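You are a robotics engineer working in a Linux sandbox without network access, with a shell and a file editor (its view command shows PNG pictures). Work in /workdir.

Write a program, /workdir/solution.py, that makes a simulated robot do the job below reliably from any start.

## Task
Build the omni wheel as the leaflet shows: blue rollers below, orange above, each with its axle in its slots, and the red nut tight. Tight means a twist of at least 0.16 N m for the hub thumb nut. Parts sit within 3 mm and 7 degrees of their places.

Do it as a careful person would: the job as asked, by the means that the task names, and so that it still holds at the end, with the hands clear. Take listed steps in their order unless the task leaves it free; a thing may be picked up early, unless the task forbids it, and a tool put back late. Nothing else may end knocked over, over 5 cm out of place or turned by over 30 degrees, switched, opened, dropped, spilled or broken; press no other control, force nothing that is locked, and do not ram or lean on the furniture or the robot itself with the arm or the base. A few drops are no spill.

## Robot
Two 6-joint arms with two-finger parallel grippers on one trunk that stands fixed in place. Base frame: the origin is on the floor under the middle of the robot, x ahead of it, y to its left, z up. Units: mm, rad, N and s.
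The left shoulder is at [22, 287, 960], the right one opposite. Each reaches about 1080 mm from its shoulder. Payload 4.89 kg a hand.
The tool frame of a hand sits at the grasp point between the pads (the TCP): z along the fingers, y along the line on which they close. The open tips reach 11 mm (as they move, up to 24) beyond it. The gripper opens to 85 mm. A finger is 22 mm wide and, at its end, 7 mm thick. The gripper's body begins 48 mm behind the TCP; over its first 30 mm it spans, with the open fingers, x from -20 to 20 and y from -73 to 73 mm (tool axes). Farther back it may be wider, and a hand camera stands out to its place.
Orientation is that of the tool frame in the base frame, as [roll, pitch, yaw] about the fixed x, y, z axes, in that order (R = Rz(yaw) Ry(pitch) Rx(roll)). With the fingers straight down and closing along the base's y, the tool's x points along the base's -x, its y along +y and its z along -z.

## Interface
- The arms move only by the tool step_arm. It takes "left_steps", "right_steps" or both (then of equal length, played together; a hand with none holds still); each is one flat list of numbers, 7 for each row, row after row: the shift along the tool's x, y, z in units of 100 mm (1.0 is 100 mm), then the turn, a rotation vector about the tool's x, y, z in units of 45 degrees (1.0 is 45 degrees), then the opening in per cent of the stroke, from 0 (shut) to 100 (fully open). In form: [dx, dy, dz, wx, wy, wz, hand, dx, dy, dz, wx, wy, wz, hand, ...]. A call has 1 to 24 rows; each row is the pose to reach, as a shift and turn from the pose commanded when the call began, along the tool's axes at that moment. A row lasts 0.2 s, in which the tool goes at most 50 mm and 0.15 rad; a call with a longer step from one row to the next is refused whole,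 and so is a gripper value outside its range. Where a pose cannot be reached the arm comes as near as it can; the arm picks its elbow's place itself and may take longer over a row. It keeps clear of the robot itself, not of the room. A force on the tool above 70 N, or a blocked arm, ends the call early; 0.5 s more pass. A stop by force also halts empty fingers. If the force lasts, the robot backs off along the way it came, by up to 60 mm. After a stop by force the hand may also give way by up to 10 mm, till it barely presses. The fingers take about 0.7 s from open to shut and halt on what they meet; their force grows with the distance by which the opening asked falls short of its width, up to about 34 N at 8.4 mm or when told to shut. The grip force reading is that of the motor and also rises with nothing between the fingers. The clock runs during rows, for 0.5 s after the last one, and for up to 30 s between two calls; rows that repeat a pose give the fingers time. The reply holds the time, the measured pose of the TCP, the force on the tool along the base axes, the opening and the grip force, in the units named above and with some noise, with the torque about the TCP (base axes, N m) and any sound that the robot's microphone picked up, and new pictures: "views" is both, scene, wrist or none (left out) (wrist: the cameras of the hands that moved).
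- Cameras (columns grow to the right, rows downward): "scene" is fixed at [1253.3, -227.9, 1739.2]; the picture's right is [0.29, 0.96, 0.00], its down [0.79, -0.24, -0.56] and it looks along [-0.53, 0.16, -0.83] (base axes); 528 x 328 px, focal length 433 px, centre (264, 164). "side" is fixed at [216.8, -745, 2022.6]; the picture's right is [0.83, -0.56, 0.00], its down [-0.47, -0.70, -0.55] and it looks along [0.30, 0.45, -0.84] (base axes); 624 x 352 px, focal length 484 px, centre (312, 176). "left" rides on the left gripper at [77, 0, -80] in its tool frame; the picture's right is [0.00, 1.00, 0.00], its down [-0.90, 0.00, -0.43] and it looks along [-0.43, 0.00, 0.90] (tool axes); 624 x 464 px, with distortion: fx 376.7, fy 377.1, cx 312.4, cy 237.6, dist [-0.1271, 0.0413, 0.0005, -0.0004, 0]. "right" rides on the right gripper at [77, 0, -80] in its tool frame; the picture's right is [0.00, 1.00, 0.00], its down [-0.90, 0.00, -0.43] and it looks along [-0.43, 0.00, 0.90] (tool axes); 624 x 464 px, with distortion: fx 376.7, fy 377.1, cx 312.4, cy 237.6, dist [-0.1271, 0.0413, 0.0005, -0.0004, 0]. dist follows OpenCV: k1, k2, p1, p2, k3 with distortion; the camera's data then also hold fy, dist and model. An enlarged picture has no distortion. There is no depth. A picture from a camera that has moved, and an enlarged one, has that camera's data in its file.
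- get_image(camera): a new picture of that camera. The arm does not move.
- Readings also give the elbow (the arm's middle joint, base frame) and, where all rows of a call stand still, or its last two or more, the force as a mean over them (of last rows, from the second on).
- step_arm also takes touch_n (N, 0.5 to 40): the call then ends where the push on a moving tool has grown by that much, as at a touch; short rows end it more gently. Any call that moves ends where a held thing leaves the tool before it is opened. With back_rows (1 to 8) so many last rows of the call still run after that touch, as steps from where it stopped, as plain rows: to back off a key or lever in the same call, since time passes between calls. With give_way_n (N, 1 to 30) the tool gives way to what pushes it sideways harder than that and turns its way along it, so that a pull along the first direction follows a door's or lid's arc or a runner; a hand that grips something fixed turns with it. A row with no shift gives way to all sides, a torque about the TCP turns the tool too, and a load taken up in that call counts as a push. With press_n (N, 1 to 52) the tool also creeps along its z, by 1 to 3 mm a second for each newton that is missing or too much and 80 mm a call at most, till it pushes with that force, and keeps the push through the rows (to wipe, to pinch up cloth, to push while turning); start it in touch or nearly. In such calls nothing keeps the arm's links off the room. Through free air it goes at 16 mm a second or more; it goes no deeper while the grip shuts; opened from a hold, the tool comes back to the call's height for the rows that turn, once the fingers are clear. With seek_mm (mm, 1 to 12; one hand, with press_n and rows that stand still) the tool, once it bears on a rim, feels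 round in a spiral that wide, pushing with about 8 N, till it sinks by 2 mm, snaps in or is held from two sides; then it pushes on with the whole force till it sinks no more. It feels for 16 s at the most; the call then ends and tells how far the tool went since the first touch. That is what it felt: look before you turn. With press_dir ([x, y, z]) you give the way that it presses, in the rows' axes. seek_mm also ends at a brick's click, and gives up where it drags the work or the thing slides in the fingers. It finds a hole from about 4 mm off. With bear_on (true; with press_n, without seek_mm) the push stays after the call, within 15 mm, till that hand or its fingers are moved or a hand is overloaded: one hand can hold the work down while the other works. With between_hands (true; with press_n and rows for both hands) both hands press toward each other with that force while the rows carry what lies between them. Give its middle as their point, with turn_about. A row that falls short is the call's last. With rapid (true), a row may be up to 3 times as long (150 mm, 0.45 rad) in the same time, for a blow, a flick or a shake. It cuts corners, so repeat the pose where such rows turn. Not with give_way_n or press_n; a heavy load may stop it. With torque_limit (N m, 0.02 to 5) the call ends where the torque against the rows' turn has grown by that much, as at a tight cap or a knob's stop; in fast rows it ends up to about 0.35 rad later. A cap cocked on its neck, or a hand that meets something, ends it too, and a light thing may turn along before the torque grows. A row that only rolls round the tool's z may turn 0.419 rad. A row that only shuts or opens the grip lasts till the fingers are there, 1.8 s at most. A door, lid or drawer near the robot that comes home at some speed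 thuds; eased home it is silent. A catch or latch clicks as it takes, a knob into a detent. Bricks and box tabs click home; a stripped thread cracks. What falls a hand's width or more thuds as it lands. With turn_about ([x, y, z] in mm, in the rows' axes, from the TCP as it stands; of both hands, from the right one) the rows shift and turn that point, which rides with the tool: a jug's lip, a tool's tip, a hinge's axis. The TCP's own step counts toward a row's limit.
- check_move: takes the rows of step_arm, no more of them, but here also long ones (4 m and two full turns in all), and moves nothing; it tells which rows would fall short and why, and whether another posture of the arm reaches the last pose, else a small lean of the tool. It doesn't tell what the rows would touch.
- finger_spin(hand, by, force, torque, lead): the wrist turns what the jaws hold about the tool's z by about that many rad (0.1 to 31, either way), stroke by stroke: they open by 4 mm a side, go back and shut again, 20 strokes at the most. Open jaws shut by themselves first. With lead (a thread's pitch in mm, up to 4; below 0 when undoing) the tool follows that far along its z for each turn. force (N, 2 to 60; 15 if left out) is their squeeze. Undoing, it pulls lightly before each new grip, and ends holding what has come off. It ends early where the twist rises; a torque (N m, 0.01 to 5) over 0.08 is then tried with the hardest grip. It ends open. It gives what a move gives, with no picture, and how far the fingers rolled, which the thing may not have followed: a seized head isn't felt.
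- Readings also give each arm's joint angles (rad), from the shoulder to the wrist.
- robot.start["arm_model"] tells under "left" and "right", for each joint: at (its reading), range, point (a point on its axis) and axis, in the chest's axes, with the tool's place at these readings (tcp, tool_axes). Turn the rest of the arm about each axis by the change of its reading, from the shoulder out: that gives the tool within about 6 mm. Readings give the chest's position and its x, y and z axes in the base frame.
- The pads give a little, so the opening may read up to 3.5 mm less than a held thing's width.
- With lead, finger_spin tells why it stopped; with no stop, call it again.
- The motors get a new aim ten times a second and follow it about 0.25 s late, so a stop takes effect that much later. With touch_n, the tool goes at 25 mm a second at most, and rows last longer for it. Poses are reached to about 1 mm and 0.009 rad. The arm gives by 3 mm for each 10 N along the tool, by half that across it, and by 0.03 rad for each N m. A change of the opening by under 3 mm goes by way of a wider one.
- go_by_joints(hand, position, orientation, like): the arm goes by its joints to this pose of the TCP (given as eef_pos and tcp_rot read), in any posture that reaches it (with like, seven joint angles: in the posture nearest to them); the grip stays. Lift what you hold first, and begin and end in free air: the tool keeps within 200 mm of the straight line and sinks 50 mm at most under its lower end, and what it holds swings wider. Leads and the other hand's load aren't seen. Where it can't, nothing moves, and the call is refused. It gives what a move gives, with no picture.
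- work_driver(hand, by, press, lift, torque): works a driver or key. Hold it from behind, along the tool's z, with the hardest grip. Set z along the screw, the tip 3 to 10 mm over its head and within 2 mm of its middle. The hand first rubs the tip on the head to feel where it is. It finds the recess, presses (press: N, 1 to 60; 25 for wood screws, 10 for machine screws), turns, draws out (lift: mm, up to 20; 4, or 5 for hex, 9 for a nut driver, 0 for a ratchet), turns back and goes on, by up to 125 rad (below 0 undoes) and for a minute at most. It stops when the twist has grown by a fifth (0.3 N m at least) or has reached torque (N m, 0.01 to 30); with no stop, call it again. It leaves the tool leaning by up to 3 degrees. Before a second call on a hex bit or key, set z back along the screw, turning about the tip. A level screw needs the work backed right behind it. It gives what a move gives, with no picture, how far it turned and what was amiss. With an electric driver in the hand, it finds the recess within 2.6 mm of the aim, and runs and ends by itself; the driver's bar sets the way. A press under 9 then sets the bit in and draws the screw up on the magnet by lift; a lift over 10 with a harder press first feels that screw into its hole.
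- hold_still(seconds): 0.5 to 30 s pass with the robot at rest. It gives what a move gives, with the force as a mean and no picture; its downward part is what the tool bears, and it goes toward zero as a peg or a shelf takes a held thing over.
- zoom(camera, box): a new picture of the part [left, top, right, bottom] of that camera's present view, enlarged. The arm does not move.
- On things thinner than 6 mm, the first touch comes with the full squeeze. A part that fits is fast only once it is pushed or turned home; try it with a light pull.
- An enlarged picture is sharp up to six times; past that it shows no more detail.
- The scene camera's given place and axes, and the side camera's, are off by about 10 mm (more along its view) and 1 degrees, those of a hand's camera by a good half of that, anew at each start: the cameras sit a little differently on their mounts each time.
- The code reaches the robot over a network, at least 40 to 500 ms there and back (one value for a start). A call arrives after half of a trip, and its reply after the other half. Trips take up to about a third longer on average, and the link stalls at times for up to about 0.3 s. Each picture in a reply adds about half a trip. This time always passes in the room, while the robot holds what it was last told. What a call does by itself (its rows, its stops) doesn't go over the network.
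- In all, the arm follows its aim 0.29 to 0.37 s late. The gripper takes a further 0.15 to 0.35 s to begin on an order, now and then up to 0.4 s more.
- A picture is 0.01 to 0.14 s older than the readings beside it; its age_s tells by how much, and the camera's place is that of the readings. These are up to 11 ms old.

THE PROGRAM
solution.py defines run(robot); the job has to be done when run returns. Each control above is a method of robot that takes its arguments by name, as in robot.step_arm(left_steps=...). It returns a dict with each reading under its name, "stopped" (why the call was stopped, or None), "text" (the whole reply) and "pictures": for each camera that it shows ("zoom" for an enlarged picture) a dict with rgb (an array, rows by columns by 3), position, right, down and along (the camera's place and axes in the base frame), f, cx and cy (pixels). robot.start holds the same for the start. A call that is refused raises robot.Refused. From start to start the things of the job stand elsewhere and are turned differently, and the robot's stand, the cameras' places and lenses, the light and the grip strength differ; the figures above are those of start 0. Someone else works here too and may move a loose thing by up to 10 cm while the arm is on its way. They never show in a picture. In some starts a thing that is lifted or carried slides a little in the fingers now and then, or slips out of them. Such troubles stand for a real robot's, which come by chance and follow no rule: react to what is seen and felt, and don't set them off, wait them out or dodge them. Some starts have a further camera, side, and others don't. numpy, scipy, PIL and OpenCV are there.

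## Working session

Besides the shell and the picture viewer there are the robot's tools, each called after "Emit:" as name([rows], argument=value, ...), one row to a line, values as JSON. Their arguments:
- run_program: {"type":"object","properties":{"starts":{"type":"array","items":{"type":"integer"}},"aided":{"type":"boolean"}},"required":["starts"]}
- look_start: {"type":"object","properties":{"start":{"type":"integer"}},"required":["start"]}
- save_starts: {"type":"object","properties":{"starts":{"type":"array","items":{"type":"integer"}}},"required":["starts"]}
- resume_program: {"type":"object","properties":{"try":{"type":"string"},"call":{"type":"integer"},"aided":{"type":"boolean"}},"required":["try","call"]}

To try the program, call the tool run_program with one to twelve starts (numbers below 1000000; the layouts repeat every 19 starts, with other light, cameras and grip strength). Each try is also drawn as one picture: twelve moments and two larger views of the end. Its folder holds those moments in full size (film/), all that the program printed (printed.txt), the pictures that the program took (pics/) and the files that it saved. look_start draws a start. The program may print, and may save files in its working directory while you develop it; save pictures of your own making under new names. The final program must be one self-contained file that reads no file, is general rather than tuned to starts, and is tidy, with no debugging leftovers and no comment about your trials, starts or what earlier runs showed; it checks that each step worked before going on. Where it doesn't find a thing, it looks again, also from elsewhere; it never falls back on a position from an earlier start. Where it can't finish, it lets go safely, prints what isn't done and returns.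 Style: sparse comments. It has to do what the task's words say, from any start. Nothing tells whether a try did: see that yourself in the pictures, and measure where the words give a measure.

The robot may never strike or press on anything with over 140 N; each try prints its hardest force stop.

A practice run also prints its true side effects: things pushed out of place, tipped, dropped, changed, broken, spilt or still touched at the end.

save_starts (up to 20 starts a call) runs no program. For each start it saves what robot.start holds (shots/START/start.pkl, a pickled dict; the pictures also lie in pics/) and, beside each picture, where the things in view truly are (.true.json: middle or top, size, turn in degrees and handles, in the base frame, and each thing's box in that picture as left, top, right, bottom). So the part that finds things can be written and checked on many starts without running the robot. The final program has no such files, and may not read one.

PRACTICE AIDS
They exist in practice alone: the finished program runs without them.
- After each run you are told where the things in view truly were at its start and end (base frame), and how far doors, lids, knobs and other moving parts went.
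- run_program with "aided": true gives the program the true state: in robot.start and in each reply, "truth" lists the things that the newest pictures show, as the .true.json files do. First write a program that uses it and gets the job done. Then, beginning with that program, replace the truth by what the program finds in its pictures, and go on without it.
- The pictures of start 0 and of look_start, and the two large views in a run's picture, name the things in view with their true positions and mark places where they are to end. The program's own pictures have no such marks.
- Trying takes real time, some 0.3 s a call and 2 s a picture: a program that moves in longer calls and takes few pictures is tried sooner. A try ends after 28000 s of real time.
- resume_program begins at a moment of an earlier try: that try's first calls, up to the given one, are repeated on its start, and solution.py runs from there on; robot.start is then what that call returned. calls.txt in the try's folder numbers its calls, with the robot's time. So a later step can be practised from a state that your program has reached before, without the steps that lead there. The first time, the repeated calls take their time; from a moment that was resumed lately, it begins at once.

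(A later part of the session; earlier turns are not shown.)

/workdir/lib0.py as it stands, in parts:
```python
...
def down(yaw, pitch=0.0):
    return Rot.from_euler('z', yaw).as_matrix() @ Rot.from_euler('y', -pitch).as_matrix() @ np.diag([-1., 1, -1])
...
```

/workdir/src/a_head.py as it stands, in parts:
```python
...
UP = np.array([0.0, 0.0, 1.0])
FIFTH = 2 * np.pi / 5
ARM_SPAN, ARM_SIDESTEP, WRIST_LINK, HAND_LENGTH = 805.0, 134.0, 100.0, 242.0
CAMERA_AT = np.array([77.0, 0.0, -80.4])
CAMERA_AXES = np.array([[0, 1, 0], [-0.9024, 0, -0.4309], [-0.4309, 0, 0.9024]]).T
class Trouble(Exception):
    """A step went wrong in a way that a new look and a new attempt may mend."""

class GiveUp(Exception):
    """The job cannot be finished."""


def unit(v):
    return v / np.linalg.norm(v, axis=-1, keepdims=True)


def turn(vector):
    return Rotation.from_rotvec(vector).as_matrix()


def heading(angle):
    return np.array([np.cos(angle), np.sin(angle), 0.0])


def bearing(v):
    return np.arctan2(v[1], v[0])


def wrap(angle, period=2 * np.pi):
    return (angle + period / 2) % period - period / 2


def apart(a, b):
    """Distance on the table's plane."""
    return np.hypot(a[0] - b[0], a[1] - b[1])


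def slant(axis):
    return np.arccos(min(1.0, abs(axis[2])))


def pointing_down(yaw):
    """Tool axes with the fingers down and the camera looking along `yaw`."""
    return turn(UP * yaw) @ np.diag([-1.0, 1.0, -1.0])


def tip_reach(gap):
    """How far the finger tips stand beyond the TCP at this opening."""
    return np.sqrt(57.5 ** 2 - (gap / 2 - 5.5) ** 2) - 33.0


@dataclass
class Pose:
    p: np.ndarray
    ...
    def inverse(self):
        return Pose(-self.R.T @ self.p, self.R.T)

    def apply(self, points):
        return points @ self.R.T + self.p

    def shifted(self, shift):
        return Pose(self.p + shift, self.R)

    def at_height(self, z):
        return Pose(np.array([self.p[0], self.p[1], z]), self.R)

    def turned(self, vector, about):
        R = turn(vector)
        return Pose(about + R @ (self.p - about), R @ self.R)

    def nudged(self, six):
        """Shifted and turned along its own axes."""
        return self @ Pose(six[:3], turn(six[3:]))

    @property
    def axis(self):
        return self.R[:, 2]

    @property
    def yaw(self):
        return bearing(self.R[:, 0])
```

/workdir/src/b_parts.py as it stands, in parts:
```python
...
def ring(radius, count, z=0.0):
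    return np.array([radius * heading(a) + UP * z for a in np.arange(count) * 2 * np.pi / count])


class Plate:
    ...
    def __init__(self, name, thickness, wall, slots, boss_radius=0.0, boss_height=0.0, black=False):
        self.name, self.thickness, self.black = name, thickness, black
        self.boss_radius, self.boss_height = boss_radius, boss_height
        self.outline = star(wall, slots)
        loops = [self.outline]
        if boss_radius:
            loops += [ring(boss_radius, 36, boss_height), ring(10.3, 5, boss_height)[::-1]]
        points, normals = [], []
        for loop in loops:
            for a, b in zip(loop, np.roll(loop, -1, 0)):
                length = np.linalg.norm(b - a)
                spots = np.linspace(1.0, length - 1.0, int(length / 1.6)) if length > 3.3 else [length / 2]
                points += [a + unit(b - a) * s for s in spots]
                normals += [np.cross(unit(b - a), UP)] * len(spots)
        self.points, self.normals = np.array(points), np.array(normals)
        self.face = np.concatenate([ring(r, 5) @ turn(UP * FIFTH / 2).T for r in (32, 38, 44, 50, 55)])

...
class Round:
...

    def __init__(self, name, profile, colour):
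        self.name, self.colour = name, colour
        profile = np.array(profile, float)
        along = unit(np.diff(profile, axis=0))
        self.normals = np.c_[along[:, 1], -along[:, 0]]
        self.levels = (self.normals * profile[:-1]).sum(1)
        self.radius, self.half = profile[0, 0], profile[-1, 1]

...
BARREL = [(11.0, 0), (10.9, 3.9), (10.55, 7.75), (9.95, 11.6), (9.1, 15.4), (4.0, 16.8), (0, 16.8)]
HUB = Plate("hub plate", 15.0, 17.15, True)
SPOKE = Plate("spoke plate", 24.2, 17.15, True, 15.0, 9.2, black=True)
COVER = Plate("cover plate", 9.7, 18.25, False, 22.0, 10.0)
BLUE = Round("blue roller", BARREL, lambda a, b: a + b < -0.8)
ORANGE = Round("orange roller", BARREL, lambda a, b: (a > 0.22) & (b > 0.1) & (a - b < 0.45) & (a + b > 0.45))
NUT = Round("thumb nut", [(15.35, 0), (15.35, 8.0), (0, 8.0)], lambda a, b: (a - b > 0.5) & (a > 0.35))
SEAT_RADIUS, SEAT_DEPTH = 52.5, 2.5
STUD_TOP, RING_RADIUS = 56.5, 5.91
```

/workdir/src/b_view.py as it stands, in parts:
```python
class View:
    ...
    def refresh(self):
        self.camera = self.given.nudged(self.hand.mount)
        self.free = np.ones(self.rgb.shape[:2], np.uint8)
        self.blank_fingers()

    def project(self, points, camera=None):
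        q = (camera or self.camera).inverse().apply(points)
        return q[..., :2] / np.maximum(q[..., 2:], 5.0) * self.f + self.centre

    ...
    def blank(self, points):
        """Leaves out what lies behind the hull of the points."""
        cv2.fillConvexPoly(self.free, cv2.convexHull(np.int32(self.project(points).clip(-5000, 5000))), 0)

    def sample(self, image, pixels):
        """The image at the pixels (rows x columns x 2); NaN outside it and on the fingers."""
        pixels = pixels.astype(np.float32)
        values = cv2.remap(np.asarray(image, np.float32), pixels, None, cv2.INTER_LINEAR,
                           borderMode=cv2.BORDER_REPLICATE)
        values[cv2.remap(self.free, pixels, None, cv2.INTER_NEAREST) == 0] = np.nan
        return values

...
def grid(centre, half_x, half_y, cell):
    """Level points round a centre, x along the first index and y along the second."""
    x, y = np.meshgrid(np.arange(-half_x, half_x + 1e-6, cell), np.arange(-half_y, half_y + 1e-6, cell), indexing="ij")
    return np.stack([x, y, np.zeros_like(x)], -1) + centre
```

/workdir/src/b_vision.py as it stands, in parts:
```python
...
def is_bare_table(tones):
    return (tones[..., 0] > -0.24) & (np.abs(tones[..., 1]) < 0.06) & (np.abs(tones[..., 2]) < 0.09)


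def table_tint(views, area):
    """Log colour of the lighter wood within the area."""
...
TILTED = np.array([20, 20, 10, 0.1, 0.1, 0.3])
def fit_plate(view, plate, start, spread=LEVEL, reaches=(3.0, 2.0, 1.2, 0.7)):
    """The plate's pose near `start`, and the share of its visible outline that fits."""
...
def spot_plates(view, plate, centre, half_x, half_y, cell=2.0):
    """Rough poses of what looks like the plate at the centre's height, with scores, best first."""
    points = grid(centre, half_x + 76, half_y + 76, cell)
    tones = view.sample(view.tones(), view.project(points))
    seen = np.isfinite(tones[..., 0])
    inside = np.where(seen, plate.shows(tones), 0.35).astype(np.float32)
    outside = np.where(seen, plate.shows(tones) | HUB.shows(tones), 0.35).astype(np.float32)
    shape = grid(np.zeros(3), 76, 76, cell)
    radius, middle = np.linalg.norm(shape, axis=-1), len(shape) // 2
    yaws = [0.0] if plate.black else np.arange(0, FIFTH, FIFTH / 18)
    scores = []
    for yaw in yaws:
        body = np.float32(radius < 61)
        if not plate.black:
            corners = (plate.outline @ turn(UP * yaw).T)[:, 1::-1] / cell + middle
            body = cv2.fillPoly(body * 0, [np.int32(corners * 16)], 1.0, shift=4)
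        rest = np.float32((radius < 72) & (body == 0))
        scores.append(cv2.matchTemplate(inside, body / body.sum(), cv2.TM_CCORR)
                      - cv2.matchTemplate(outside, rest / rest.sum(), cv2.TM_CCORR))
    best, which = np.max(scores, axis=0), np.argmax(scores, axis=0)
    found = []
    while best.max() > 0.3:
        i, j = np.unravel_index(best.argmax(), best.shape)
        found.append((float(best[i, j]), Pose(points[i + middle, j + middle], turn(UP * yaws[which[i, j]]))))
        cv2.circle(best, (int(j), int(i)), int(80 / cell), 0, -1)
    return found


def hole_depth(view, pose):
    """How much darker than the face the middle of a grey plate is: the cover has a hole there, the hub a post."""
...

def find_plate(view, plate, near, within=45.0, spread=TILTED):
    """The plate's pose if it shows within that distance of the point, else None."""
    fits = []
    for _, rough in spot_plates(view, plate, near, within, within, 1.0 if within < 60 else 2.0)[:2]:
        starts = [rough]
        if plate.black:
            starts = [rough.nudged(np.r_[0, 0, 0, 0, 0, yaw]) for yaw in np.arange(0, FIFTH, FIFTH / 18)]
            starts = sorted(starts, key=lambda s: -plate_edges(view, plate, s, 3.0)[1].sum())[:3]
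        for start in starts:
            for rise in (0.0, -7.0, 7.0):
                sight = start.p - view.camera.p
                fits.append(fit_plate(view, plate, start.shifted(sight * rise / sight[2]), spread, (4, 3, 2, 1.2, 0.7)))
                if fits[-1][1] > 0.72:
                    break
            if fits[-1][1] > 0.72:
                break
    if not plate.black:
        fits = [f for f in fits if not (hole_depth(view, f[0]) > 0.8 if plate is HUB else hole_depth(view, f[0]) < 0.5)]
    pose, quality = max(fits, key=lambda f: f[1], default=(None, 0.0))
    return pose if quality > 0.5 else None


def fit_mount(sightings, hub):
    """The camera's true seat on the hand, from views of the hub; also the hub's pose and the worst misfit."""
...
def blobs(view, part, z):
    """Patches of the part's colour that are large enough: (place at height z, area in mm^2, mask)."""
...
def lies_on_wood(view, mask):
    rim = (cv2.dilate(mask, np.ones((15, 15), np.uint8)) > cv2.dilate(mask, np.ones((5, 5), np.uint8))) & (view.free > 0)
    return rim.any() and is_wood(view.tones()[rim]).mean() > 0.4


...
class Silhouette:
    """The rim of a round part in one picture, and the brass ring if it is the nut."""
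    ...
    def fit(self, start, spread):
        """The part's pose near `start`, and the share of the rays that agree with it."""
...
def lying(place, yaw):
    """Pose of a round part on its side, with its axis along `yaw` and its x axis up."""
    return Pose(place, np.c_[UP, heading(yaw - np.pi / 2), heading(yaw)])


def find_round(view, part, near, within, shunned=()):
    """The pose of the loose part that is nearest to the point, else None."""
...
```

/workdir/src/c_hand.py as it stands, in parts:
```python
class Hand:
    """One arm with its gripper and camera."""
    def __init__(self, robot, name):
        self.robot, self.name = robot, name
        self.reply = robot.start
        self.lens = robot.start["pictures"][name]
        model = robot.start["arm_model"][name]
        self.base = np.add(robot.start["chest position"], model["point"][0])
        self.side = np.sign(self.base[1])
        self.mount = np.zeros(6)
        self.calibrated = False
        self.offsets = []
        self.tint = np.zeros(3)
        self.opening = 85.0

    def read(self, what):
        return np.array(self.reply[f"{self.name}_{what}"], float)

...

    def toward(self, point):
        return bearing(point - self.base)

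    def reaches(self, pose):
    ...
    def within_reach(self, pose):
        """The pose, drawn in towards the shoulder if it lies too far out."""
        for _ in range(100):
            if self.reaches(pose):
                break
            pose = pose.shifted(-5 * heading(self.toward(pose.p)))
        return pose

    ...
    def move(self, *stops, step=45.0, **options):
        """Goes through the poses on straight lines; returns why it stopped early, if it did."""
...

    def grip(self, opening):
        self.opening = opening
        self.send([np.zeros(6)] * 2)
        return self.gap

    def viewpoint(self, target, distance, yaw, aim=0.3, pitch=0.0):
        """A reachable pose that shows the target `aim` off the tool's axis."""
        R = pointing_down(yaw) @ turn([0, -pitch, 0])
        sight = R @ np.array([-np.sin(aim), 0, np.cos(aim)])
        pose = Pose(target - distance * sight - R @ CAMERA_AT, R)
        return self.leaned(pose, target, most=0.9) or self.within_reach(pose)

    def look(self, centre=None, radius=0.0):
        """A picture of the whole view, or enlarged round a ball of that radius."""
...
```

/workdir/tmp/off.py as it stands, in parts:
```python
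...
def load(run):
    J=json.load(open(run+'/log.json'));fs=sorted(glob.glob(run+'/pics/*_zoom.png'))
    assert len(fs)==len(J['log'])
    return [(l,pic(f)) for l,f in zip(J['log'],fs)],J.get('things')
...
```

View /workdir/tmp/m1.png

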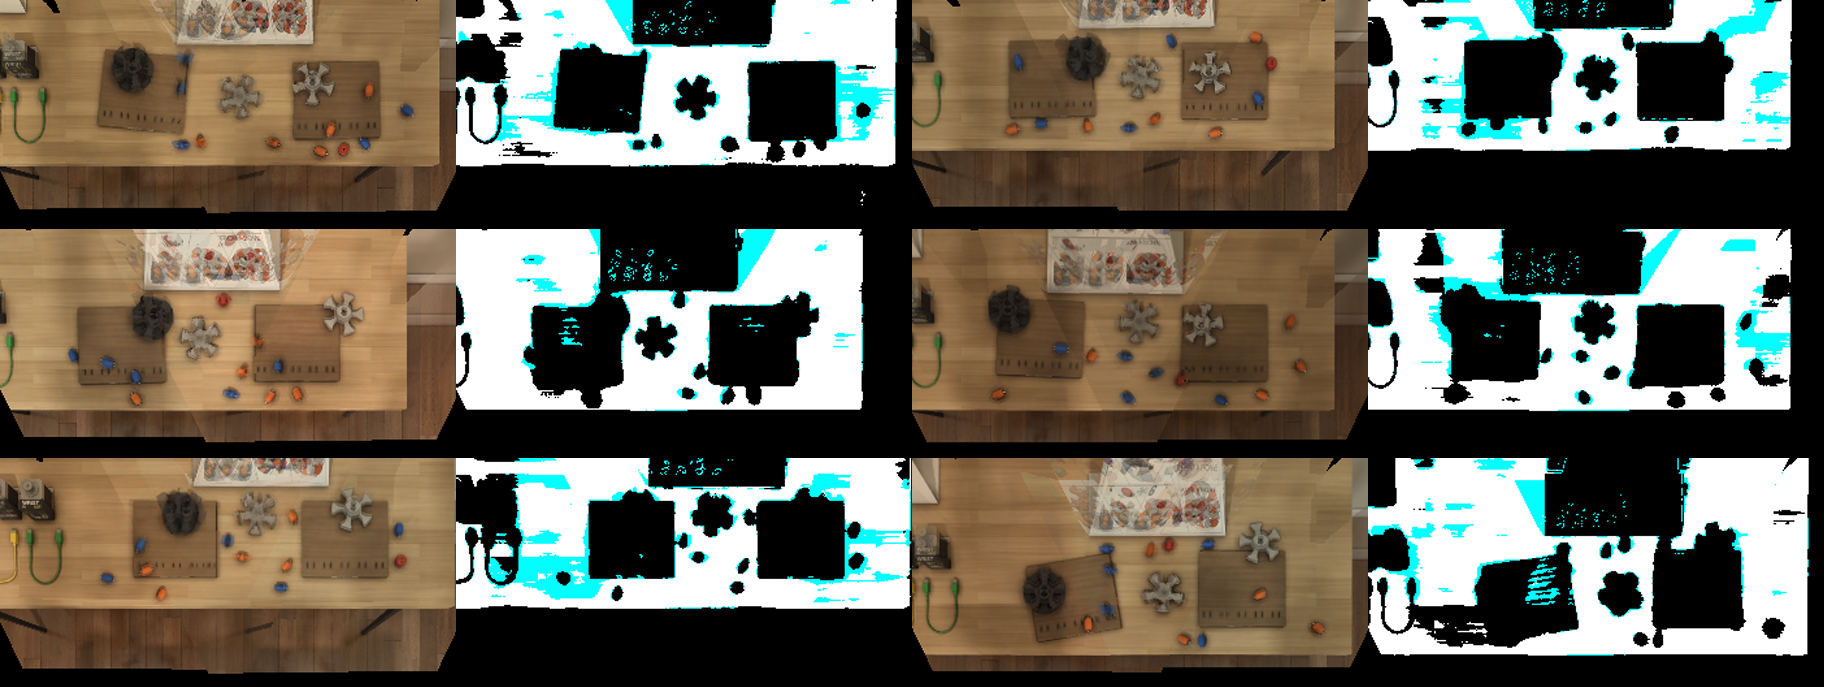

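```bash
cd /workdir; mv src/x_collect.py tmp/x_collect.py
cat > src/d_bench.py <<'EOF'
@dataclass(eq=False)
class Thing:
    """A loose part and where it was last seen."""
    part: object
    place: np.ndarray
    misses: int = 0


def room(tool, gap, points):
    """Least distance between the hand and the points; below zero where they collide."""
    x, y, z = tool.inverse().apply(points).T
    back = tip_reach(gap) - z
    half_x = np.interp(back, [38, 45, 72, 100], [11, 14, 20, 38])
    half_y = gap / 2 + np.interp(back, [0, 10, 38, 51, 85], [7.5, 9, 17, 30.5, 49])
    fingers = np.max([np.abs(x) - half_x, np.abs(y) - half_y, -back], axis=0)
    camera = np.max([np.abs(x - 60) - 45, np.abs(y) - 30, z + 60], axis=0)
    return min(fingers.min(), camera.min())


def from_segment(point, a, b):
    along = (b - a)[:2]
    share = np.clip((point[:2] - a[:2]) @ along / (along @ along + 1e-9), 0, 1)
    return apart(point, a[:2] + share * along)


class Bench:
    """The two hands and what they know of the table."""

    def __init__(self, robot):
        self.robot = robot
        self.hands = [Hand(robot, "left"), Hand(robot, "right")]
        self.table = BENCH_HEIGHT
        self.cells = grid(np.array([750.0, 0.0, 0.0]), 400, 760, CELL)
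        self.bare = None
        self.things = []
        self.stack = [HUB]
        self.wheel = None

    @property
    def top(self):
        return self.stack[-1]

    @property
    def hub_height(self):
        return self.table + HUB.thickness

    def nearest_hand(self, point):
        return min(self.hands, key=lambda hand: apart(hand.base, point))

    def park(self, hand):
        home = Pose(np.array([500.0, 440.0 * hand.side, self.table + 260]), pointing_down(0))
        if np.linalg.norm(hand.pose.p - home.p) > 20:
            self.travel(hand, home)

    def use(self, hand):
        for other in self.hands:
            if other is not hand:
                self.park(other)
        return hand

    def obstacles(self, without=None):
        """Upright cylinders as (middle of the top, radius)."""
        found = []
        for thing in self.things:
            if thing is without:
                continue
            if isinstance(thing.part, Plate):
                found += [(thing.place, 62.0), (thing.place + UP * thing.part.boss_height, thing.part.boss_radius)]
            else:
                found.append((thing.place + UP * 11, 18.0))
        if self.wheel is not None and without is not self.wheel:
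            foot = self.wheel.at_height(self.hub_height).p
            found += [(foot + UP * STUD_TOP, 4.0), (foot + UP * POST_TOP, 9.0), (self.wheel.p + UP * 9, 63.0)]
        return found

    def route(self, hand, goal, hang, radius, without=None):
        """Stops on the way to the goal that keep a load of this radius, `hang` under the TCP, off everything."""
        start = hand.pose
        tops = [top[2] for top, r in self.obstacles(without) if from_segment(top, start.p, goal.p) < r + radius]
        z = max([self.table + 11, *tops]) + 9 + hang
        stops = [start.at_height(z)] if start.p[2] < z - 1 else []
        return stops + ([goal.at_height(z)] if goal.p[2] < z - 1 else []) + [goal]

    def travel(self, hand, goal):
        """Moves an empty hand."""
        stops = [goal]
        if apart(hand.pose.p, goal.p) > 25 or abs(wrap(hand.pose.yaw - goal.yaw)) > 0.3:
            stops = self.route(hand, goal, 40.0, 90.0)
        stopped = hand.move(*stops)
        if stopped:
            raise Trouble(f"the {hand.name} arm stopped: {stopped}")

    def view_of(self, hand, target, distance, radius, yaw=0.0, aim=0.3, pitch=0.0):
        self.travel(self.use(hand), hand.viewpoint(target, distance, hand.toward(target) + yaw, aim, pitch))
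        return hand.look(target, radius)

    def overview(self, stations):
        views = []
        for hand in self.hands:
            self.use(hand)
            for x, y in stations:
                pose = Pose(np.array([x, y * hand.side, self.table + 390]), pointing_down(0) @ turn([0, -0.12, 0]))
                self.travel(hand, hand.within_reach(pose))
                views.append(hand.look())
            if not hand.tint.any():
                hand.tint = table_tint(views[-len(stations):], grid(np.array([800, 0, self.table]), 150, 500, 8))
        return views

    def plates_in(self, views, plate, z):
        """Rough places of what looks like the plate, best first."""
        found = []
        for view in views:
            for score, pose in spot_plates(view, plate, np.array([780.0, 0.0, z]), 330, 700):
                depth = 1.0 if plate.black else hole_depth(view, pose)
                if plate is HUB and depth > 0.7 or plate is COVER and len(self.stack) < 3 and depth < 0.62:
                    score -= 0.3
                found.append((score, pose.p))
        places = []
        for score, place in sorted(found, key=lambda f: -f[0]):
            if score > 0.42 and all(apart(place, other) > 50 for other in places):
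                places.append(place)
        return places

    def take_stock(self, views):
        """Lists the loose parts and maps the bare table."""
        self.things = []
        for plate in (SPOKE, COVER):
            if plate not in self.stack:
                places = self.plates_in(views, plate, self.table + 6 + plate.thickness)
                self.things += [Thing(plate, p) for p in places if apart(p, self.wheel.p) > 40][:2]
        for part in (BLUE, ORANGE, NUT):
            patches = [b for view in views for b in blobs(view, part, self.table + 13) if lies_on_wood(view, b[2])]
            for place, area, _ in sorted(patches, key=lambda b: -b[1]):
                known = any(t.part is part and apart(t.place, place) < 24 for t in self.things)
                if not known and 200 < area < 1600 and apart(place, self.wheel.p) > 66:
                    self.things.append(Thing(part, place))
        cells = self.cells + UP * self.table
        tones = [view.sample(cv2.GaussianBlur(view.tones(), (0, 0), 1), view.project(cells)) for view in views]
        self.bare = is_bare_table(np.array(tones)).any(0) | (self.distances(self.wheel.p) < 78)

    def distances(self, point):
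        return np.hypot(self.cells[..., 0] - point[0], self.cells[..., 1] - point[1])

    def clearance(self, overlook=0.0):
        """Distance from each cell to the end of the bare table, overlooking things of that size."""
        size = int(overlook / CELL) | 1
        kernel = cv2.getStructuringElement(cv2.MORPH_ELLIPSE, (size, size))
        bare = cv2.morphologyEx(np.uint8(self.bare), cv2.MORPH_CLOSE, kernel)
        return cv2.distanceTransform(np.pad(bare, 1), cv2.DIST_L2, 5)[1:-1, 1:-1] * CELL

    def cheapest(self, cost):
        return self.cells[np.unravel_index(cost.argmin(), cost.shape)] + UP * self.table

    def free_spot(self, hand, near, radius, shunned=(), without=None):
        """A place on the bare table, in easy reach, with room for something of this radius."""
        space = self.clearance(12.0)
        for top, r in [*self.obstacles(without), *shunned]:
            space = np.minimum(space, self.distances(top) - r)
        too_far = np.maximum(self.distances(hand.base) - 840, 0)
        return self.cheapest(self.distances(near) + 20 * np.maximum(radius + 30 - space, 0) + 5 * too_far)

    def work_site(self):
        """A level place for the hub in easy reach of both arms, with few loose parts on it."""
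        reach = np.max([self.distances(hand.base) for hand in self.hands], axis=0)
        cost = 0.1 * self.distances(self.wheel.p) + 3 * np.maximum(reach - 805, 0)
        cost += 10 * np.maximum(90 - self.clearance(60.0), 0)
        for thing in self.things:
            plate = isinstance(thing.part, Plate)
            cost += (1000 if plate else 40) * (self.distances(thing.place) < SITE_RADIUS + (50 if plate else 0))
        return self.cheapest(cost)

    def best_pose(self, hand, choices, gap, without=None, lift=40.0):
        """Of (tool pose, cost) pairs, the reachable one with the least cost and room round the hand."""
        points = [top + ring(r, 24) for top, r in self.obstacles(without) if not self.works_on(top, r, choices)]
        points = np.concatenate([*points, np.zeros((1, 3))])
        rated = []
        for pose, cost in choices:
            if hand.reaches(pose) and hand.reaches(pose.shifted(UP * lift)):
                askance = abs(wrap(pose.yaw - np.pi - hand.toward(pose.p)))
                if askance < 2.2:
                    rated.append((cost + 0.05 * askance + 0.1 * np.clip(2.5 - room(pose, gap, points), 0, 15), pose))
        if not rated:
            raise OutOfReach(f"the {hand.name} arm cannot reach {choices[0][0].p.round()}")
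        return min(rated, key=lambda r: r[0])[1]

    @staticmethod
    def works_on(top, radius, choices):
        return radius > 50 and apart(top, choices[0][0].p) < radius + 3
EOF
cat > src/e_job.py <<'EOF'
def along_axis(part_pose, yaw, depth):
    """A tool pose that points down a part's axis, with the TCP at `depth` under the part's origin."""
    axis = part_pose.axis * np.sign(part_pose.axis[2])
    return Pose(part_pose.p - depth * axis, swing(UP, axis) @ pointing_down(yaw))


def grasps(part, pose, toward, table):
    """Ways to take hold of a part, as (tool pose, cost)."""
    tip = tip_reach(part.width)
    found = []
    if part.width == 22 or slant(pose.axis) > 1.0:
        for axis in (pose.axis, -pose.axis):
            for roll in np.arange(-0.4, 0.41, 0.1):
                for pitch in np.arange(-0.5, 0.51, 0.1):
                    R = pointing_down(bearing(axis)) @ turn([roll, 0, 0]) @ turn([0, pitch, 0])
                    low = 11 * abs(R[2, 0]) + (part.width / 2 + 13) * abs(R[2, 1])
                    depth = np.clip(pose.p[2] - table - 2.5 - low, 3.0, 7.0)
                    tool = Pose(pose.p + R[:, 2] * (depth - tip), R)
                    found.append((tool, 0.6 * abs(roll) + abs(R[:, 2] @ axis) + 0.3 * abs(pitch)))
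        return found
    yaws = pose.yaw + np.arange(10) * FIFTH / 2 + np.pi / 2 if part is HUB else toward + np.arange(-4, 5) * 0.39
    for yaw in yaws:
        for pitch in np.arange(-0.45, 0.46, 0.05):
            tips = along_axis(pose, yaw, -part.grip_height - 11 * abs(np.sin(pitch)))
            tool = tips.nudged(np.r_[0, 0, 0, 0, pitch, 0]).nudged(np.r_[0, 0, -tip, 0, 0, 0])
            found.append((tool, abs(pitch) + 2 * abs(tool.R[2, 1]) + 2 * max(slant(tool.axis) - 0.3, 0)))
    return found


class Job(Bench):
    """The steps of the leaflet."""

    # Looking

    def calibrate(self, hand, near):
        """Finds how the camera sits on the hand; returns the hub's pose, or None if no hub shows there."""
        sightings = []
        for yaw, distance, aim, pitch in ((-1.3, 240, 0.3, 0), (0, 300, 0.445, 0.4), (0, 230, 0.2, 0), (1.3, 240, 0.3, 0)):
            view = self.view_of(hand, near, distance, 90 if sightings else 110, yaw, aim, pitch)
            pose = find_plate(view, HUB, near)
            if pose is None:
                return None
            sightings.append((view, pose))
            near = pose.p
        mount, pose, misfit = fit_mount(sightings, sightings[0][1])
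        if misfit > 0.3:
            return None
        hand.mount, hand.calibrated = mount, True
        return pose

    def begin(self):
        for stations in (NEAR_STATIONS, WIDE_STATIONS, NEAR_STATIONS, WIDE_STATIONS):
            views = self.overview(stations)
            for place in self.plates_in(views, HUB, self.hub_height)[:3]:
                for hand in self.hands:
                    pose = self.wheel if hand.calibrated else self.calibrate(hand, place)
                    if pose is None:
                        break
                    self.wheel, place = pose, pose.p
                else:
                    self.table = self.wheel.p[2] - HUB.thickness
                    for view in views:
                        view.refresh()
                    self.take_stock(views)
                    return
        raise GiveUp("the hub plate was not found")

    def wheel_in(self, view, within=45.0):
        """Measures the wheel's top plate anew, if the picture shows it."""
        pose, quality = fit_plate(view, self.top, self.wheel, TILTED)
        if quality < 0.55:
            pose = find_plate(view, self.top, self.wheel.p, within, mounted=self.top is not HUB)
        if pose is not None:
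            self.wheel = pose
        return pose is not None

    def see_wheel(self, hand):
        """A close picture of the wheel from above."""
        for attempt in range(5):
            before = self.wheel.p
            if attempt == 2:
                self.wheel_in(self.view_of(hand, before, 380, 240), 150.0)
            if attempt == 4:
                for place in self.plates_in(self.overview(WIDE_STATIONS), self.top, before[2])[:1]:
                    self.wheel = Pose(place, self.wheel.R)
            before = self.wheel.p
            view = self.view_of(hand, before, 215, 84, yaw=0.7 * (attempt % 2), aim=0.22, pitch=-0.1)
            if self.wheel_in(view) and apart(before, self.wheel.p) < 14:
                return view
        raise Trouble("the wheel does not show")

    def part_in(self, view, part, near, within):
        if part is HUB:
            return self.wheel if self.wheel_in(view, within) else None
        if isinstance(part, Plate):
            return find_plate(view, part, near, within)
        return find_round(view, part, near, within, self.seated.get(part, ()))

    def locate(self, hand, thing):
        """The pose of a loose part, looked for where it was last seen and then round about."""
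        radius = 90.0 if isinstance(thing.part, Plate) else 45.0
        for wide, yaw in ((False, 0.0), (True, 0.0), (True, 0.9)):
            view = self.view_of(hand, thing.place, 320 if wide else 150 + radius, radius + 115 * wide, yaw)
            pose = self.part_in(view, thing.part, thing.place, 130.0 if wide else 30.0)
            if pose is not None:
                thing.place = pose.p
                return pose
        self.things.remove(thing)
        raise Trouble(f"the {thing.part.name} is not where it was")

    def next_thing(self, part):
        for stations in (None, NEAR_STATIONS, WIDE_STATIONS):
            if stations:
                self.take_stock(self.overview(stations))
            found = [thing for thing in self.things if thing.part is part]
            if found:
                return min(found, key=lambda thing: apart(thing.place, self.wheel.p) + 150 * thing.misses)
        raise Trouble(f"no loose {part.name} shows")

    def held_in(self, view, hand, part):
        """Measures how the part lies in the fingers."""
        guess = view.tool @ hand.held
        if isinstance(part, Plate):
            pose, quality = fit_plate(view, part, guess, TILTED, (4, 3, 2, 1.2, 0.7))
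        else:
            pose, quality = fit_held(view, part, guess)
        if quality < 0.5:
            raise Trouble(f"the {part.name} has shifted in the fingers")
        hand.held = view.tool.inverse() @ pose

    # Handling

    def pick(self, hand, thing, pose=None, spare=12.0):
        """Grasps a part and checks that it is held."""
        part = thing.part
        pose = pose or self.locate(hand, thing)
        without = self.wheel if part is HUB else thing
        hand.opening = part.width + spare
        for _ in range(4):
            grasp = self.best_pose(hand, grasps(part, pose, hand.toward(pose.p), self.table), hand.opening, without)
            self.travel(hand, grasp.backed(50 if part is HUB else 28))
            view = hand.look(pose.p, 75 if isinstance(part, Plate) else 34)
            before, pose = pose, self.part_in(view, part, pose.p, 25.0)
            if pose is None:
                raise Trouble(f"the {part.name} has moved")
            thing.place = pose.p
            without = self.wheel if part is HUB else thing
            if np.linalg.norm(pose.p - before.p) < 5:
                break
        choices = [(tool, cost + 0.5 * np.linalg.norm(tool.R - grasp.R)) for tool, cost in
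                   grasps(part, pose, hand.toward(pose.p), self.table)]
        grasp = self.best_pose(hand, choices, hand.opening, without)
        hand.settle(grasp.backed(45 if part is HUB else 22), 1.2)
        hand.move(grasp, step=4.0, touch_n=4.0)
        short = (grasp.p - hand.pose.p) @ grasp.axis
        if short > 4.5:
            raise Trouble(f"the fingers met something {short:.0f} mm above the {part.name}")
        if not part.width - 4.5 < hand.grip(0) < part.width + 2.5:
            raise Trouble(f"the fingers shut to {hand.gap:.0f} mm on the {part.name}")
        hand.load, hand.held = part, hand.pose.inverse() @ pose
        hand.held.p[1] *= part is HUB
        if thing in self.things:
            self.things.remove(thing)

    def carry(self, hand, goal, radius=45.0):
        """Takes the held part to a pose of the tool."""
        part = hand.load
        hang = hand.held.p[2] + (part.thickness + 3 if isinstance(part, Plate) else 13)
        if isinstance(part, Plate):
            radius = 75.0
        stops = self.route(hand, goal, hang, radius, self.wheel if part is HUB else None)
        self.check_load(hand, hand.move(*stops, step=30.0))

    def check_load(self, hand, stopped=None):
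        if hand.gap < hand.load.width - 5 or stopped and not hand.touched:
            raise Trouble(f"trouble with the {hand.load.name}: {stopped or 'it left the fingers'}")

    def let_go(self, hand, spare=7.0, back=30.0):
        hand.grip(hand.load.width + spare)
        hand.load = None
        hand.move(hand.pose.backed(back), step=10.0)

    def set_down(self, hand, spot):
        """Lowers the held part on to a place on the table, the way up that it rests best."""
        part = hand.load
        now = hand.pose @ hand.held
        if part.width == 22:
            goal, height = unit(now.axis * [1, 1, 0]), part.radius
        else:
            goal, height = UP * np.sign(now.axis[2]), part.half if part is NUT else part.thickness
        R = swing(now.axis, goal) @ hand.pose.R
        R = swing(R[:, 2], -UP, 1 - 0.5 / max(slant(R[:, 2]), 0.5)) @ R
        choices = []
        for spin in np.arange(-8, 8) * np.pi / 8:
            spun = turn(UP * spin) @ R
            choices.append((Pose(spot + UP * height - spun @ hand.held.p, spun), abs(spin) * (1.0 if part is HUB else 0.1)))
        tool = self.best_pose(hand, choices, part.width + 10, self.wheel if part is HUB else None)
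        self.carry(hand, tool.shifted(UP * 12))
        self.check_load(hand, hand.move(tool.shifted(UP * -3), step=2.5, touch_n=3.0))
        pose = hand.pose @ hand.held
        self.let_go(hand, 10.0, 50.0 if part is HUB else 30.0)
        if part is HUB:
            self.wheel = pose
        else:
            self.things.append(Thing(part, pose.p))

    def set_aside(self, hand, shunned=()):
        radius = 65.0 if isinstance(hand.load, Plate) else 25.0
        self.set_down(hand, self.free_spot(hand, hand.pose.p, radius, [(self.wheel.p, SITE_RADIUS), *shunned]))

    def recover(self, hand):
        """Leaves the hand empty and clear of the work."""
        if hand.load and hand.gap > hand.load.width - 5:
            hand.move(hand.pose.shifted(UP * 15), step=10.0)
            self.set_aside(hand)
        elif hand.load:
            self.things.append(Thing(hand.load, hand.pose.at_height(self.table + 13).p))
            hand.load = None
        if hand.pose.p[2] < self.table + 110:
            if hand.opening == 0:
                hand.grip(hand.gap + 8)
            hand.move(hand.pose.backed(20), hand.pose.backed(20).at_height(self.table + 125), step=15.0)

    def until_done(self, step, *args, patience=8):
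        """Repeats a step until it finds its work done."""
        troubles = 0
        for _ in range(30):
            try:
                for hand in self.hands:
                    if troubles:
                        self.recover(hand)
                if step(*args):
                    return
            except Trouble as trouble:
                print(f"trying again: {trouble}")
                troubles += 1
                if troubles > patience:
                    break
        raise GiveUp("too many attempts failed")

    # The steps

    def hub_in_reach(self):
        """Brings the hub to where both arms reach all round it."""
        if max(apart(hand.base, self.wheel.p) for hand in self.hands) < 832 and slant(self.wheel.axis) < 0.03:
            return True
        site = self.work_site()
        if apart(site, self.wheel.p) < 15 and slant(self.wheel.axis) < 0.03:
            return True
        for thing in self.things:
            if apart(thing.place, site) < SITE_RADIUS:
                hand = self.nearest_hand(thing.place)
                self.pick(hand, thing)
                self.set_aside(hand, [(site, SITE_RADIUS)])
                return False
        hand = self.nearest_hand(self.wheel.p)
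        self.see_wheel(hand)
        self.pick(hand, Thing(HUB, self.wheel.p), self.wheel, 16.0)
        self.set_down(hand, site)
        self.see_wheel(hand)
        return False

    def seat(self, k):
        """Pose of a roller in pocket k of the top plate."""
        return self.wheel @ lying(SEAT_RADIUS * heading(k * FIFTH) - SEAT_DEPTH * UP, k * FIFTH + np.pi / 2)

    def inspect(self, hand, part):
        """The empty pockets, and the poses of rollers that lie on the wheel but not in their slots."""
        view = self.see_wheel(hand)
        empty, askew = list(range(5)), []
        self.seated[part] = []
        for place, area, mask in blobs(view, part, self.wheel.p[2]):
            if apart(place, self.wheel.p) > 72 or area < 250:
                continue
            k = min(range(5), key=lambda k: apart(self.seat(k).p, place))
            seat = self.seat(k)
            pose, quality = Silhouette(view, part, mask).fit(seat, (3, 6, 6, 0.3, 0.1))
            ends = seat.inverse().apply(pose.apply(np.array([[0, 0, -20.0], [0, 0, 20.0]])))
            print("  pocket", k, ends.round(1).tolist(), round(quality, 2))
            if quality > 0.5 and np.abs(ends[:, 1]).max() < 1.4 and abs(ends[:, 2].mean()) < 1.5:
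                empty.remove(k)
                self.seated[part].append(seat.p)
            else:
                askew.append(find_round(view, part, place, 8.0) or pose)
        return empty, askew

    def roller_tools(self, hand, k):
        """Tool poses that put the held roller into pocket k, as (pose, cost)."""
        seat, held = self.seat(k), hand.held
        found = []
        for axis in (seat.axis, -seat.axis):
            R = pointing_down(bearing(axis))
            now = R @ held.axis
            R = swing(now * np.sign(now @ axis), axis) @ R
            for roll in np.arange(-0.2, 0.21, 0.025):
                rolled = turn(axis * roll) @ R
                found.append((Pose(seat.p - rolled @ held.p, rolled), abs(roll)))
        return found

    def insert_roller(self, hand, empty):
        part = hand.load
        choices = {k: self.roller_tools(hand, k) for k in empty}
        k = min(empty, key=lambda k: apart(self.seat(k).p, hand.base))
        tool = self.best_pose(hand, choices[k], 28.0, lift=20.0)
        for _ in range(4):
            self.carry(hand, tool.shifted(UP * 16))
            seat = self.seat(k).p
            view = hand.look((seat + self.wheel.p) / 2, 62)
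            self.held_in(view, hand, part)
            view.blank(view.tool.apply(hand.held.apply(np.r_[ring(12, 12, -17), ring(12, 12, 17)])))
            if not self.wheel_in(view) or apart(self.seat(k).p, seat) > 10:
                raise Trouble("the wheel has moved")
            if abs(hand.held.axis[2]) > 0.3:
                raise Trouble(f"the {part.name} hangs askew in the fingers")
            near = [(pose, cost + 0.5 * np.linalg.norm(pose.R - tool.R)) for pose, cost in self.roller_tools(hand, k)]
            tool = self.best_pose(hand, near, 28.0, lift=20.0)
            hand.settle(tool.shifted(UP * 8), 0.6)
            self.check_load(hand, hand.move(tool.shifted(UP * -1.5), step=1.5, touch_n=4.0))
            print("  down", (hand.pose.p - tool.p).round(1), hand.read("wrist_force"), hand.held.p.round(1), hand.held.axis.round(2))
            if hand.pose.p[2] - tool.p[2] < 1.5:
                self.let_go(hand, 6.0)
                return
        raise Trouble(f"the {part.name} does not go into its slots")

    def rollers_in(self, part):
        if not self.hub_in_reach():
            return False
        hand = min(self.hands, key=lambda hand: apart(hand.pose.p, self.wheel.p))
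        empty, askew = self.inspect(hand, part)
        if askew:
            self.pick(hand, Thing(part, askew[0].p), askew[0], 8.0)
        elif empty:
            thing = self.next_thing(part)
            thing.misses += 1
            hand = self.nearest_hand(thing.place)
            self.pick(hand, thing)
        else:
            return True
        self.insert_roller(hand, empty)
        return False

    def plate_tools(self, hand, plate):
        """Tool poses that put the held plate on top of the stack, as (pose, cost)."""
        twist = FIFTH / 2 if plate is SPOKE else 0.0
        places = [self.wheel @ Pose(UP * plate.thickness, turn(UP * (twist + k * FIFTH))) for k in range(5)]
        return [(place @ hand.held.inverse(), 0.0) for place in places]

    def plate_on(self, plate):
        if not self.hub_in_reach():
            return False
        thing = self.next_thing(plate)
        thing.misses += 1
        hand = self.nearest_hand(thing.place)
        self.see_wheel(hand)
        self.pick(hand, thing)
        tool = self.best_pose(hand, self.plate_tools(hand, plate), plate.width, lift=70.0)
        rise = self.hub_height + STUD_TOP + 9 - self.wheel.p[2]
        self.carry(hand, tool.shifted(UP * rise))
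        self.held_in(hand.look((hand.pose @ hand.held).p, 75), hand, plate)
        tool = min((t for t, _ in self.plate_tools(hand, plate)), key=lambda t: np.linalg.norm(t.R - tool.R))
        hand.settle(tool.shifted(UP * (self.hub_height + POST_TOP + 3 - self.wheel.p[2])), 0.6)
        self.check_load(hand, hand.move(tool.shifted(UP * -1.5), step=2.0, touch_n=8.0))
        print("  down", (hand.pose.p - tool.p).round(1), hand.read("wrist_force"), hand.held.p.round(1), hand.held.axis.round(3))
        if hand.pose.p[2] - tool.p[2] > 2.0:
            raise GiveUp("plate stuck")
        pose = hand.pose @ hand.held
        self.let_go(hand, 12.0, 45.0)
        self.stack.append(plate)
        below, self.wheel = self.wheel, pose
        self.see_wheel(hand)
        print("  plate", below.inverse().apply(self.wheel.p).round(2), np.degrees(wrap(self.wheel.yaw - below.yaw, FIFTH)).round(1), self.wheel.axis.round(3))
        return True

    def build(self):
        self.seated = {}
        self.begin()
        self.until_done(self.rollers_in, BLUE)
        self.until_done(self.plate_on, SPOKE)
        self.until_done(self.rollers_in, ORANGE)
        self.until_done(self.plate_on, COVER)


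def run(robot):
    job = Job(robot)
    try:
        job.build()
    except (GiveUp, Trouble) as reason:
        print("not done:", reason)
EOF
python3 - <<'EOF'
import re
def sub(f,a,b,c=1):
    s=open(f).read();assert a in s,(f,a);open(f,'w').write(s.replace(a,b) if c==0 else s.replace(a,b,c))
f='/workdir/src/a_head.py'
sub(f,'''class GiveUp(''','''class OutOfReach(Trouble):
    pass


class GiveUp(''')
sub(f,'''CAMERA_AT =''','''BENCH_HEIGHT = 740.0
CELL, SITE_RADIUS = 4.0, 100.0
NEAR_STATIONS = ((560, 290), (770, 290))
WIDE_STATIONS = ((520, 120), (740, 120), (780, 480), (540, 480))
CAMERA_AT =''')
sub(f,'''def heading(''','''def swing(a, b, share=1.0):
    """The shortest turn from one direction to another, or a share of it."""
    normal = np.cross(a, b)
    size = np.linalg.norm(normal)
    return turn(normal / max(size, 1e-12) * np.arctan2(size, a @ b) * share)


def heading(''')
sub(f,'''    def at_height(''','''    def backed(self, distance):
        return self.shifted(-distance * self.axis)

    def at_height(''')
sub(f,"@dataclass\nclass Pose","@dataclass(eq=False)\nclass Pose")
f='/workdir/src/b_parts.py'
sub(f,'''        self.outline = star''','''        self.width, self.grip_height = (2 * boss_radius, 1.5) if boss_radius else (18.0, 18.0)
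        self.outline = star''')
sub(f,'''def __init__(self, name, profile, colour):
        self.name, self.colour = name, colour''','''def __init__(self, name, width, profile, colour):
        self.name, self.width, self.colour, self.grip_height = name, width, colour, -3.0''')
sub(f,'roller", BARREL','roller", 22.0, BARREL',0)
sub(f,'nut", [','nut", 32.0, [')
sub(f,"STUD_TOP, RING_RADIUS = 56.5, 5.91","POST_TOP, STUD_TOP, RING_RADIUS = 43.0, 56.5, 5.91")
f='/workdir/src/b_vision.py'
sub(f,"within=45.0, spread=TILTED):","within=45.0, mounted=False):")
sub(f,"sight[2]), spread, (4","sight[2]), TILTED, (4")
sub(f,"    if not plate.black:\n        fits = [","    if not plate.black and not mounted:\n        fits = [")
open(f,'a').write('''

def fit_held(view, part, guess):
    """The pose of a round part between the fingers, and how well it fits."""
    patches = [b for b in blobs(view, part, guess.p[2]) if apart(b[0], guess.p) < 18]
    if not patches:
        return guess, 0.0
    silhouette = Silhouette(view, part, max(patches, key=lambda b: b[1])[2])
    return silhouette.fit(guess, (6, 6, 6, 0.4, 0.4))
''')
f='/workdir/src/c_hand.py'
sub(f,"        self.opening = 85.0\n","        self.opening = 85.0\n        self.load, self.held = None, None\n")
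sub(f,'''    def toward(''','''    @property
    def touched(self):
        return "as much as was asked" in (self.reply["stopped"] or "")

    def toward(''')
sub(f,'''    def grip(''','''    def settle(self, goal, tolerance):
        """Goes to a pose near by and corrects what is left across the way down."""
        for _ in range(4):
            stopped = self.move(goal, step=15.0)
            if stopped:
                raise Trouble(f"the {self.name} arm stopped: {stopped}")
            if apart(self.pose.p, goal.p) < tolerance:
                break

    def grip(''')
EOF
cat > src/x_debug.py <<'EOF'


import os, pickle, time, traceback
_LOG = []
_look = Hand.look
def _dlook(self, *a):
    v = _look(self, *a)
    fr = [f.name for f in traceback.extract_stack()[-5:-1]]
    _LOG.append(dict(hand=self.name, gap=self.gap, mount=self.mount, tint=self.tint, cal=self.calibrated, by=fr, t=self.reply['time_s'],
                     centre=a[0] if a else None, load=self.load and self.load.name, held=self.held and (self.held.p, self.held.R),
                     wheel=_JOB[0].wheel and (_JOB[0].wheel.p, _JOB[0].wheel.R), top=_JOB[0].top.name))
    pickle.dump(_LOG, open('log.pkl', 'wb'))
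    return v
Hand.look = _dlook
_JOB = []
_init = Bench.__init__
def _dinit(self, robot):
    _init(self, robot); _JOB[:] = [self]
Bench.__init__ = _dinit
_print = print
def print(*a):
    t = max(h.reply['time_s'] for h in _JOB[0].hands) if _JOB else 0
    _print(f"[{t:.0f}s p{len(_LOG)-1}]", *a)
np.set_printoptions(suppress=True, linewidth=200)
EOF
cat > mk.sh <<'EOF'
#!/bin/sh
cd /workdir; cat src/[a-w]_*.py $@ > solution.py && python3 -m pyflakes solution.py 2>/dev/null; python3 -c "import ast;ast.parse(open('/workdir/solution.py').read())"; wc -l solution.py
EOF
chmod +x mk.sh; for f in src/[a-d]_*.py; do python3 - "$f" <<'EOF'
import sys
s=open(sys.argv[1]).read().rstrip('\n')+'\n\n\n';open(sys.argv[1],'w').write(s)
EOF
done; ./mk.sh src/x_debug.py
```

```text
1272 solution.py
```

Emit:
run_program(starts=[4])

```text
start 4: the program ran to its end; ended at 592 s after 349 calls; force stops 0; side effects: omni blue1 is still touched; picture: runs/006_start4/film.png
truly, at the start (base frame, mm): hub plate middle [649.0, -37.0, 776.0], turned -99.0 degrees; black spoke plate middle [821.0, 136.0, 764.0], turned -2.0 degrees; cover plate middle [813.0, -280.0, 758.0], turned -93.0 degrees; blue roller middle [815.0, 386.0, 751.0], turned -17.0 degrees; blue roller middle [819.0, 290.0, 759.0], turned -33.0 degrees; blue roller middle [762.0, -477.0, 751.0], turned -119.0 degrees; blue roller middle [702.0, -534.0, 751.0], turned 77.0 degrees; blue roller middle [580.0, 181.0, 751.0], turned 143.0 degrees; orange roller middle [570.0, -156.0, 751.0], turned -137.0 degrees; orange roller middle [705.0, 194.0, 759.0], turned 152.0 degrees; orange roller middle [576.0, 102.0, 751.0], turned -90.0 degrees; orange roller middle [563.0, -218.0, 751.0],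 turned -166.0 degrees; orange roller middle [865.0, -136.0, 751.0], turned -43.0 degrees; hub thumb nut middle [571.0, -392.0, 748.0], turned 151.0 degrees; omni cover board middle [748.0, -310.0, 746.0], turned -90.0 degrees; omni spoke board middle [751.0, 188.0, 746.0], turned -85.0 degrees
truly, at the end (base frame, mm): hub plate middle [654.0, -46.0, 776.0], turned -91.0 degrees; black spoke plate middle [821.0, 136.0, 764.0], turned -2.0 degrees; cover plate middle [813.0, -280.0, 758.0], turned -93.0 degrees; blue roller middle [815.0, 386.0, 751.0], turned -17.0 degrees; blue roller middle [604.0, -63.0, 759.0], turned -160.0 degrees; blue roller middle [762.0, -477.0, 751.0], turned -119.0 degrees; blue roller middle [702.0, -534.0, 751.0], turned 77.0 degrees; blue roller middle [624.0, -4.0, 752.0], turned 125.0 degrees; orange roller middle [570.0, -156.0, 751.0], turned -137.0 degrees; orange roller middle [705.0, 194.0, 759.0], turned 152.0 degrees; orange roller middle [576.0, 102.0, 751.0], turned -90.0 degrees; orange roller middle [563.0, -218.0, 751.0], turned -166.0 degrees; orange roller middle [865.0, -136.0, 751.0], turned -43.0 degrees; hub thumb nut middle [571.0, -392.0, 748.0], turned 151.0 degrees; omni cover board middle [748.0, -310.0, 746.0], turned -90.0 degrees; omni spoke board middle [751.0, 188.0, 746.0], turned -85.0 degrees
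t go into its slots
[330s p44]   pocket 1 [[-1.5, 0.5, -20.2], [-1.3, 0.5, 19.8]] 0.83
[349s p47]   down [0.5 0.3 3.6] [ 0.1 -0.1  0.2] [ 0.5  0.2 15.6] [-1.   -0.02  0.08]
[355s p48]   down [ 0.  -0.3  3.9] [-1.   0.1  0.3] [ 0.7  0.1 15.3] [-1.   -0.02  0.08]
[361s p49]   down [-0.3  0.4 10.3] [-0.1  0.8  1.5] [ 1.1  0.2 14.7] [-0.99 -0.02  0.11]
[366s p50]   down [ 0.   0.2 10.5] [ 1.  -0.6  0.5] [ 1.2  0.2 14.6] [-0.99 -0.02  0.11]
[366s p50] trying again: the blue roller does not go into its slots
[381s p51]   pocket 1 [[-2.3, 0.6, -20.2], [-0.8, 0.4, 19.7]] 0.85
[400s p54]   down [0.7 0.  2.5] [-0.8 -0.4  0.9] [ 1.1  0.1 16.7] [-1.   -0.02  0.05]
[407s p55]   down [0.  0.2 2.6] [ 0.7 -0.4 -0.4] [ 1.2  0.1 16.5] [-1.   -0.02  0.06]
[413s p56]   down [0.6 0.4 2.6] [-0.1 -0.4  0.7] [ 1.1  0.1 16.5] [-1.   -0.02  0.06]
[418s p57]   down [ 0.8 -0.5  7.4] [ 0.3 -0.8  0.2] [ 1.6  0.2 15.8] [-1.   -0.02  0.09]
[418s p57] trying again: the blue roller does not go into its slots
[433s p58]   pocket 1 [[-1.6, 0.6, -20.3], [-1.6, 0.6, 19.7]] 0.85
[453s p61]   down [ 0.1 -0.2  3.2] [ 0.1 -0.1  0.7] [ 0.6  0.1 17.5] [-1.   -0.01  0.06]
[463s p62]   down [-0.9 -0.5  4. ] [ 1.  -0.7 -0.3] [ 1.   0.1 16.9] [-1.   -0.    0.09]
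[472s p63]   down [-0.  -0.2  4.1] [ 0.7 -0.2  0.6] [ 0.8  0.1 17.1] [-1.   -0.01  0.08]
[479s p64]   down [-0.  -0.3 10.4] [0.5 0.6 1.3] [ 1.6  0.3 16. ] [-0.99 -0.01  0.11]
[479s p64] trying again: the blue roller does not go into its slots
[494s p65]   pocket 1 [[-1.8, 0.5, -20.3], [-1.2, 0.4, 19.7]] 0.84
[514s p68]   down [ 0.4 -0.5  3.2] [-0.4  0.1  0.5] [-0.4  0.3 15.7] [-1.   -0.02  0.02]
[521s p69]   down [ 0.  -0.   2.6] [ 0.2 -0.4  0.3] [-0.6  0.3 16. ] [-1.   -0.02  0.01]
[529s p70]   down [0.2 0.7 2.4] [0.2 0.3 0.4] [-0.6  0.3 16. ] [-1.   -0.02  0.01]
[537s p71]   down [ 0.1 -0.6  4.2] [-0.1  0.   0.8] [ 0.   0.4 15.1] [-1.   -0.03  0.05]
[537s p71] trying again: the blue roller does not go into its slots
[552s p72]   pocket 1 [[-2.2, 0.6, -20.4], [-0.8, 0.4, 19.6]] 0.88
[573s p75]   down [ 0.4 -0.4  3.3] [ 0.3 -0.1  0.1] [-0.1  0.2 16.8] [-1.   -0.01  0.07]
[579s p76]   down [-0.2  0.2  4.5] [ 0.3 -0.9  0.2] [ 0.4  0.3 16.1] [-0.99 -0.02  0.11]
[584s p77]   down [ 0.5 -0.3 10.5] [-0.8  1.3  1.1] [ 0.8  0.3 15.4] [-0.99 -0.02  0.13]
[592s p78]   down [ 1.  -0.6  9.3] [-0.6 -0.3  0.6] [ 1.4  0.4 14.6] [-0.99 -0.02  0.14]
[592s p78] trying again: the blue roller does not go into its slots
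[592s p78] not done: too many attempts failed
```

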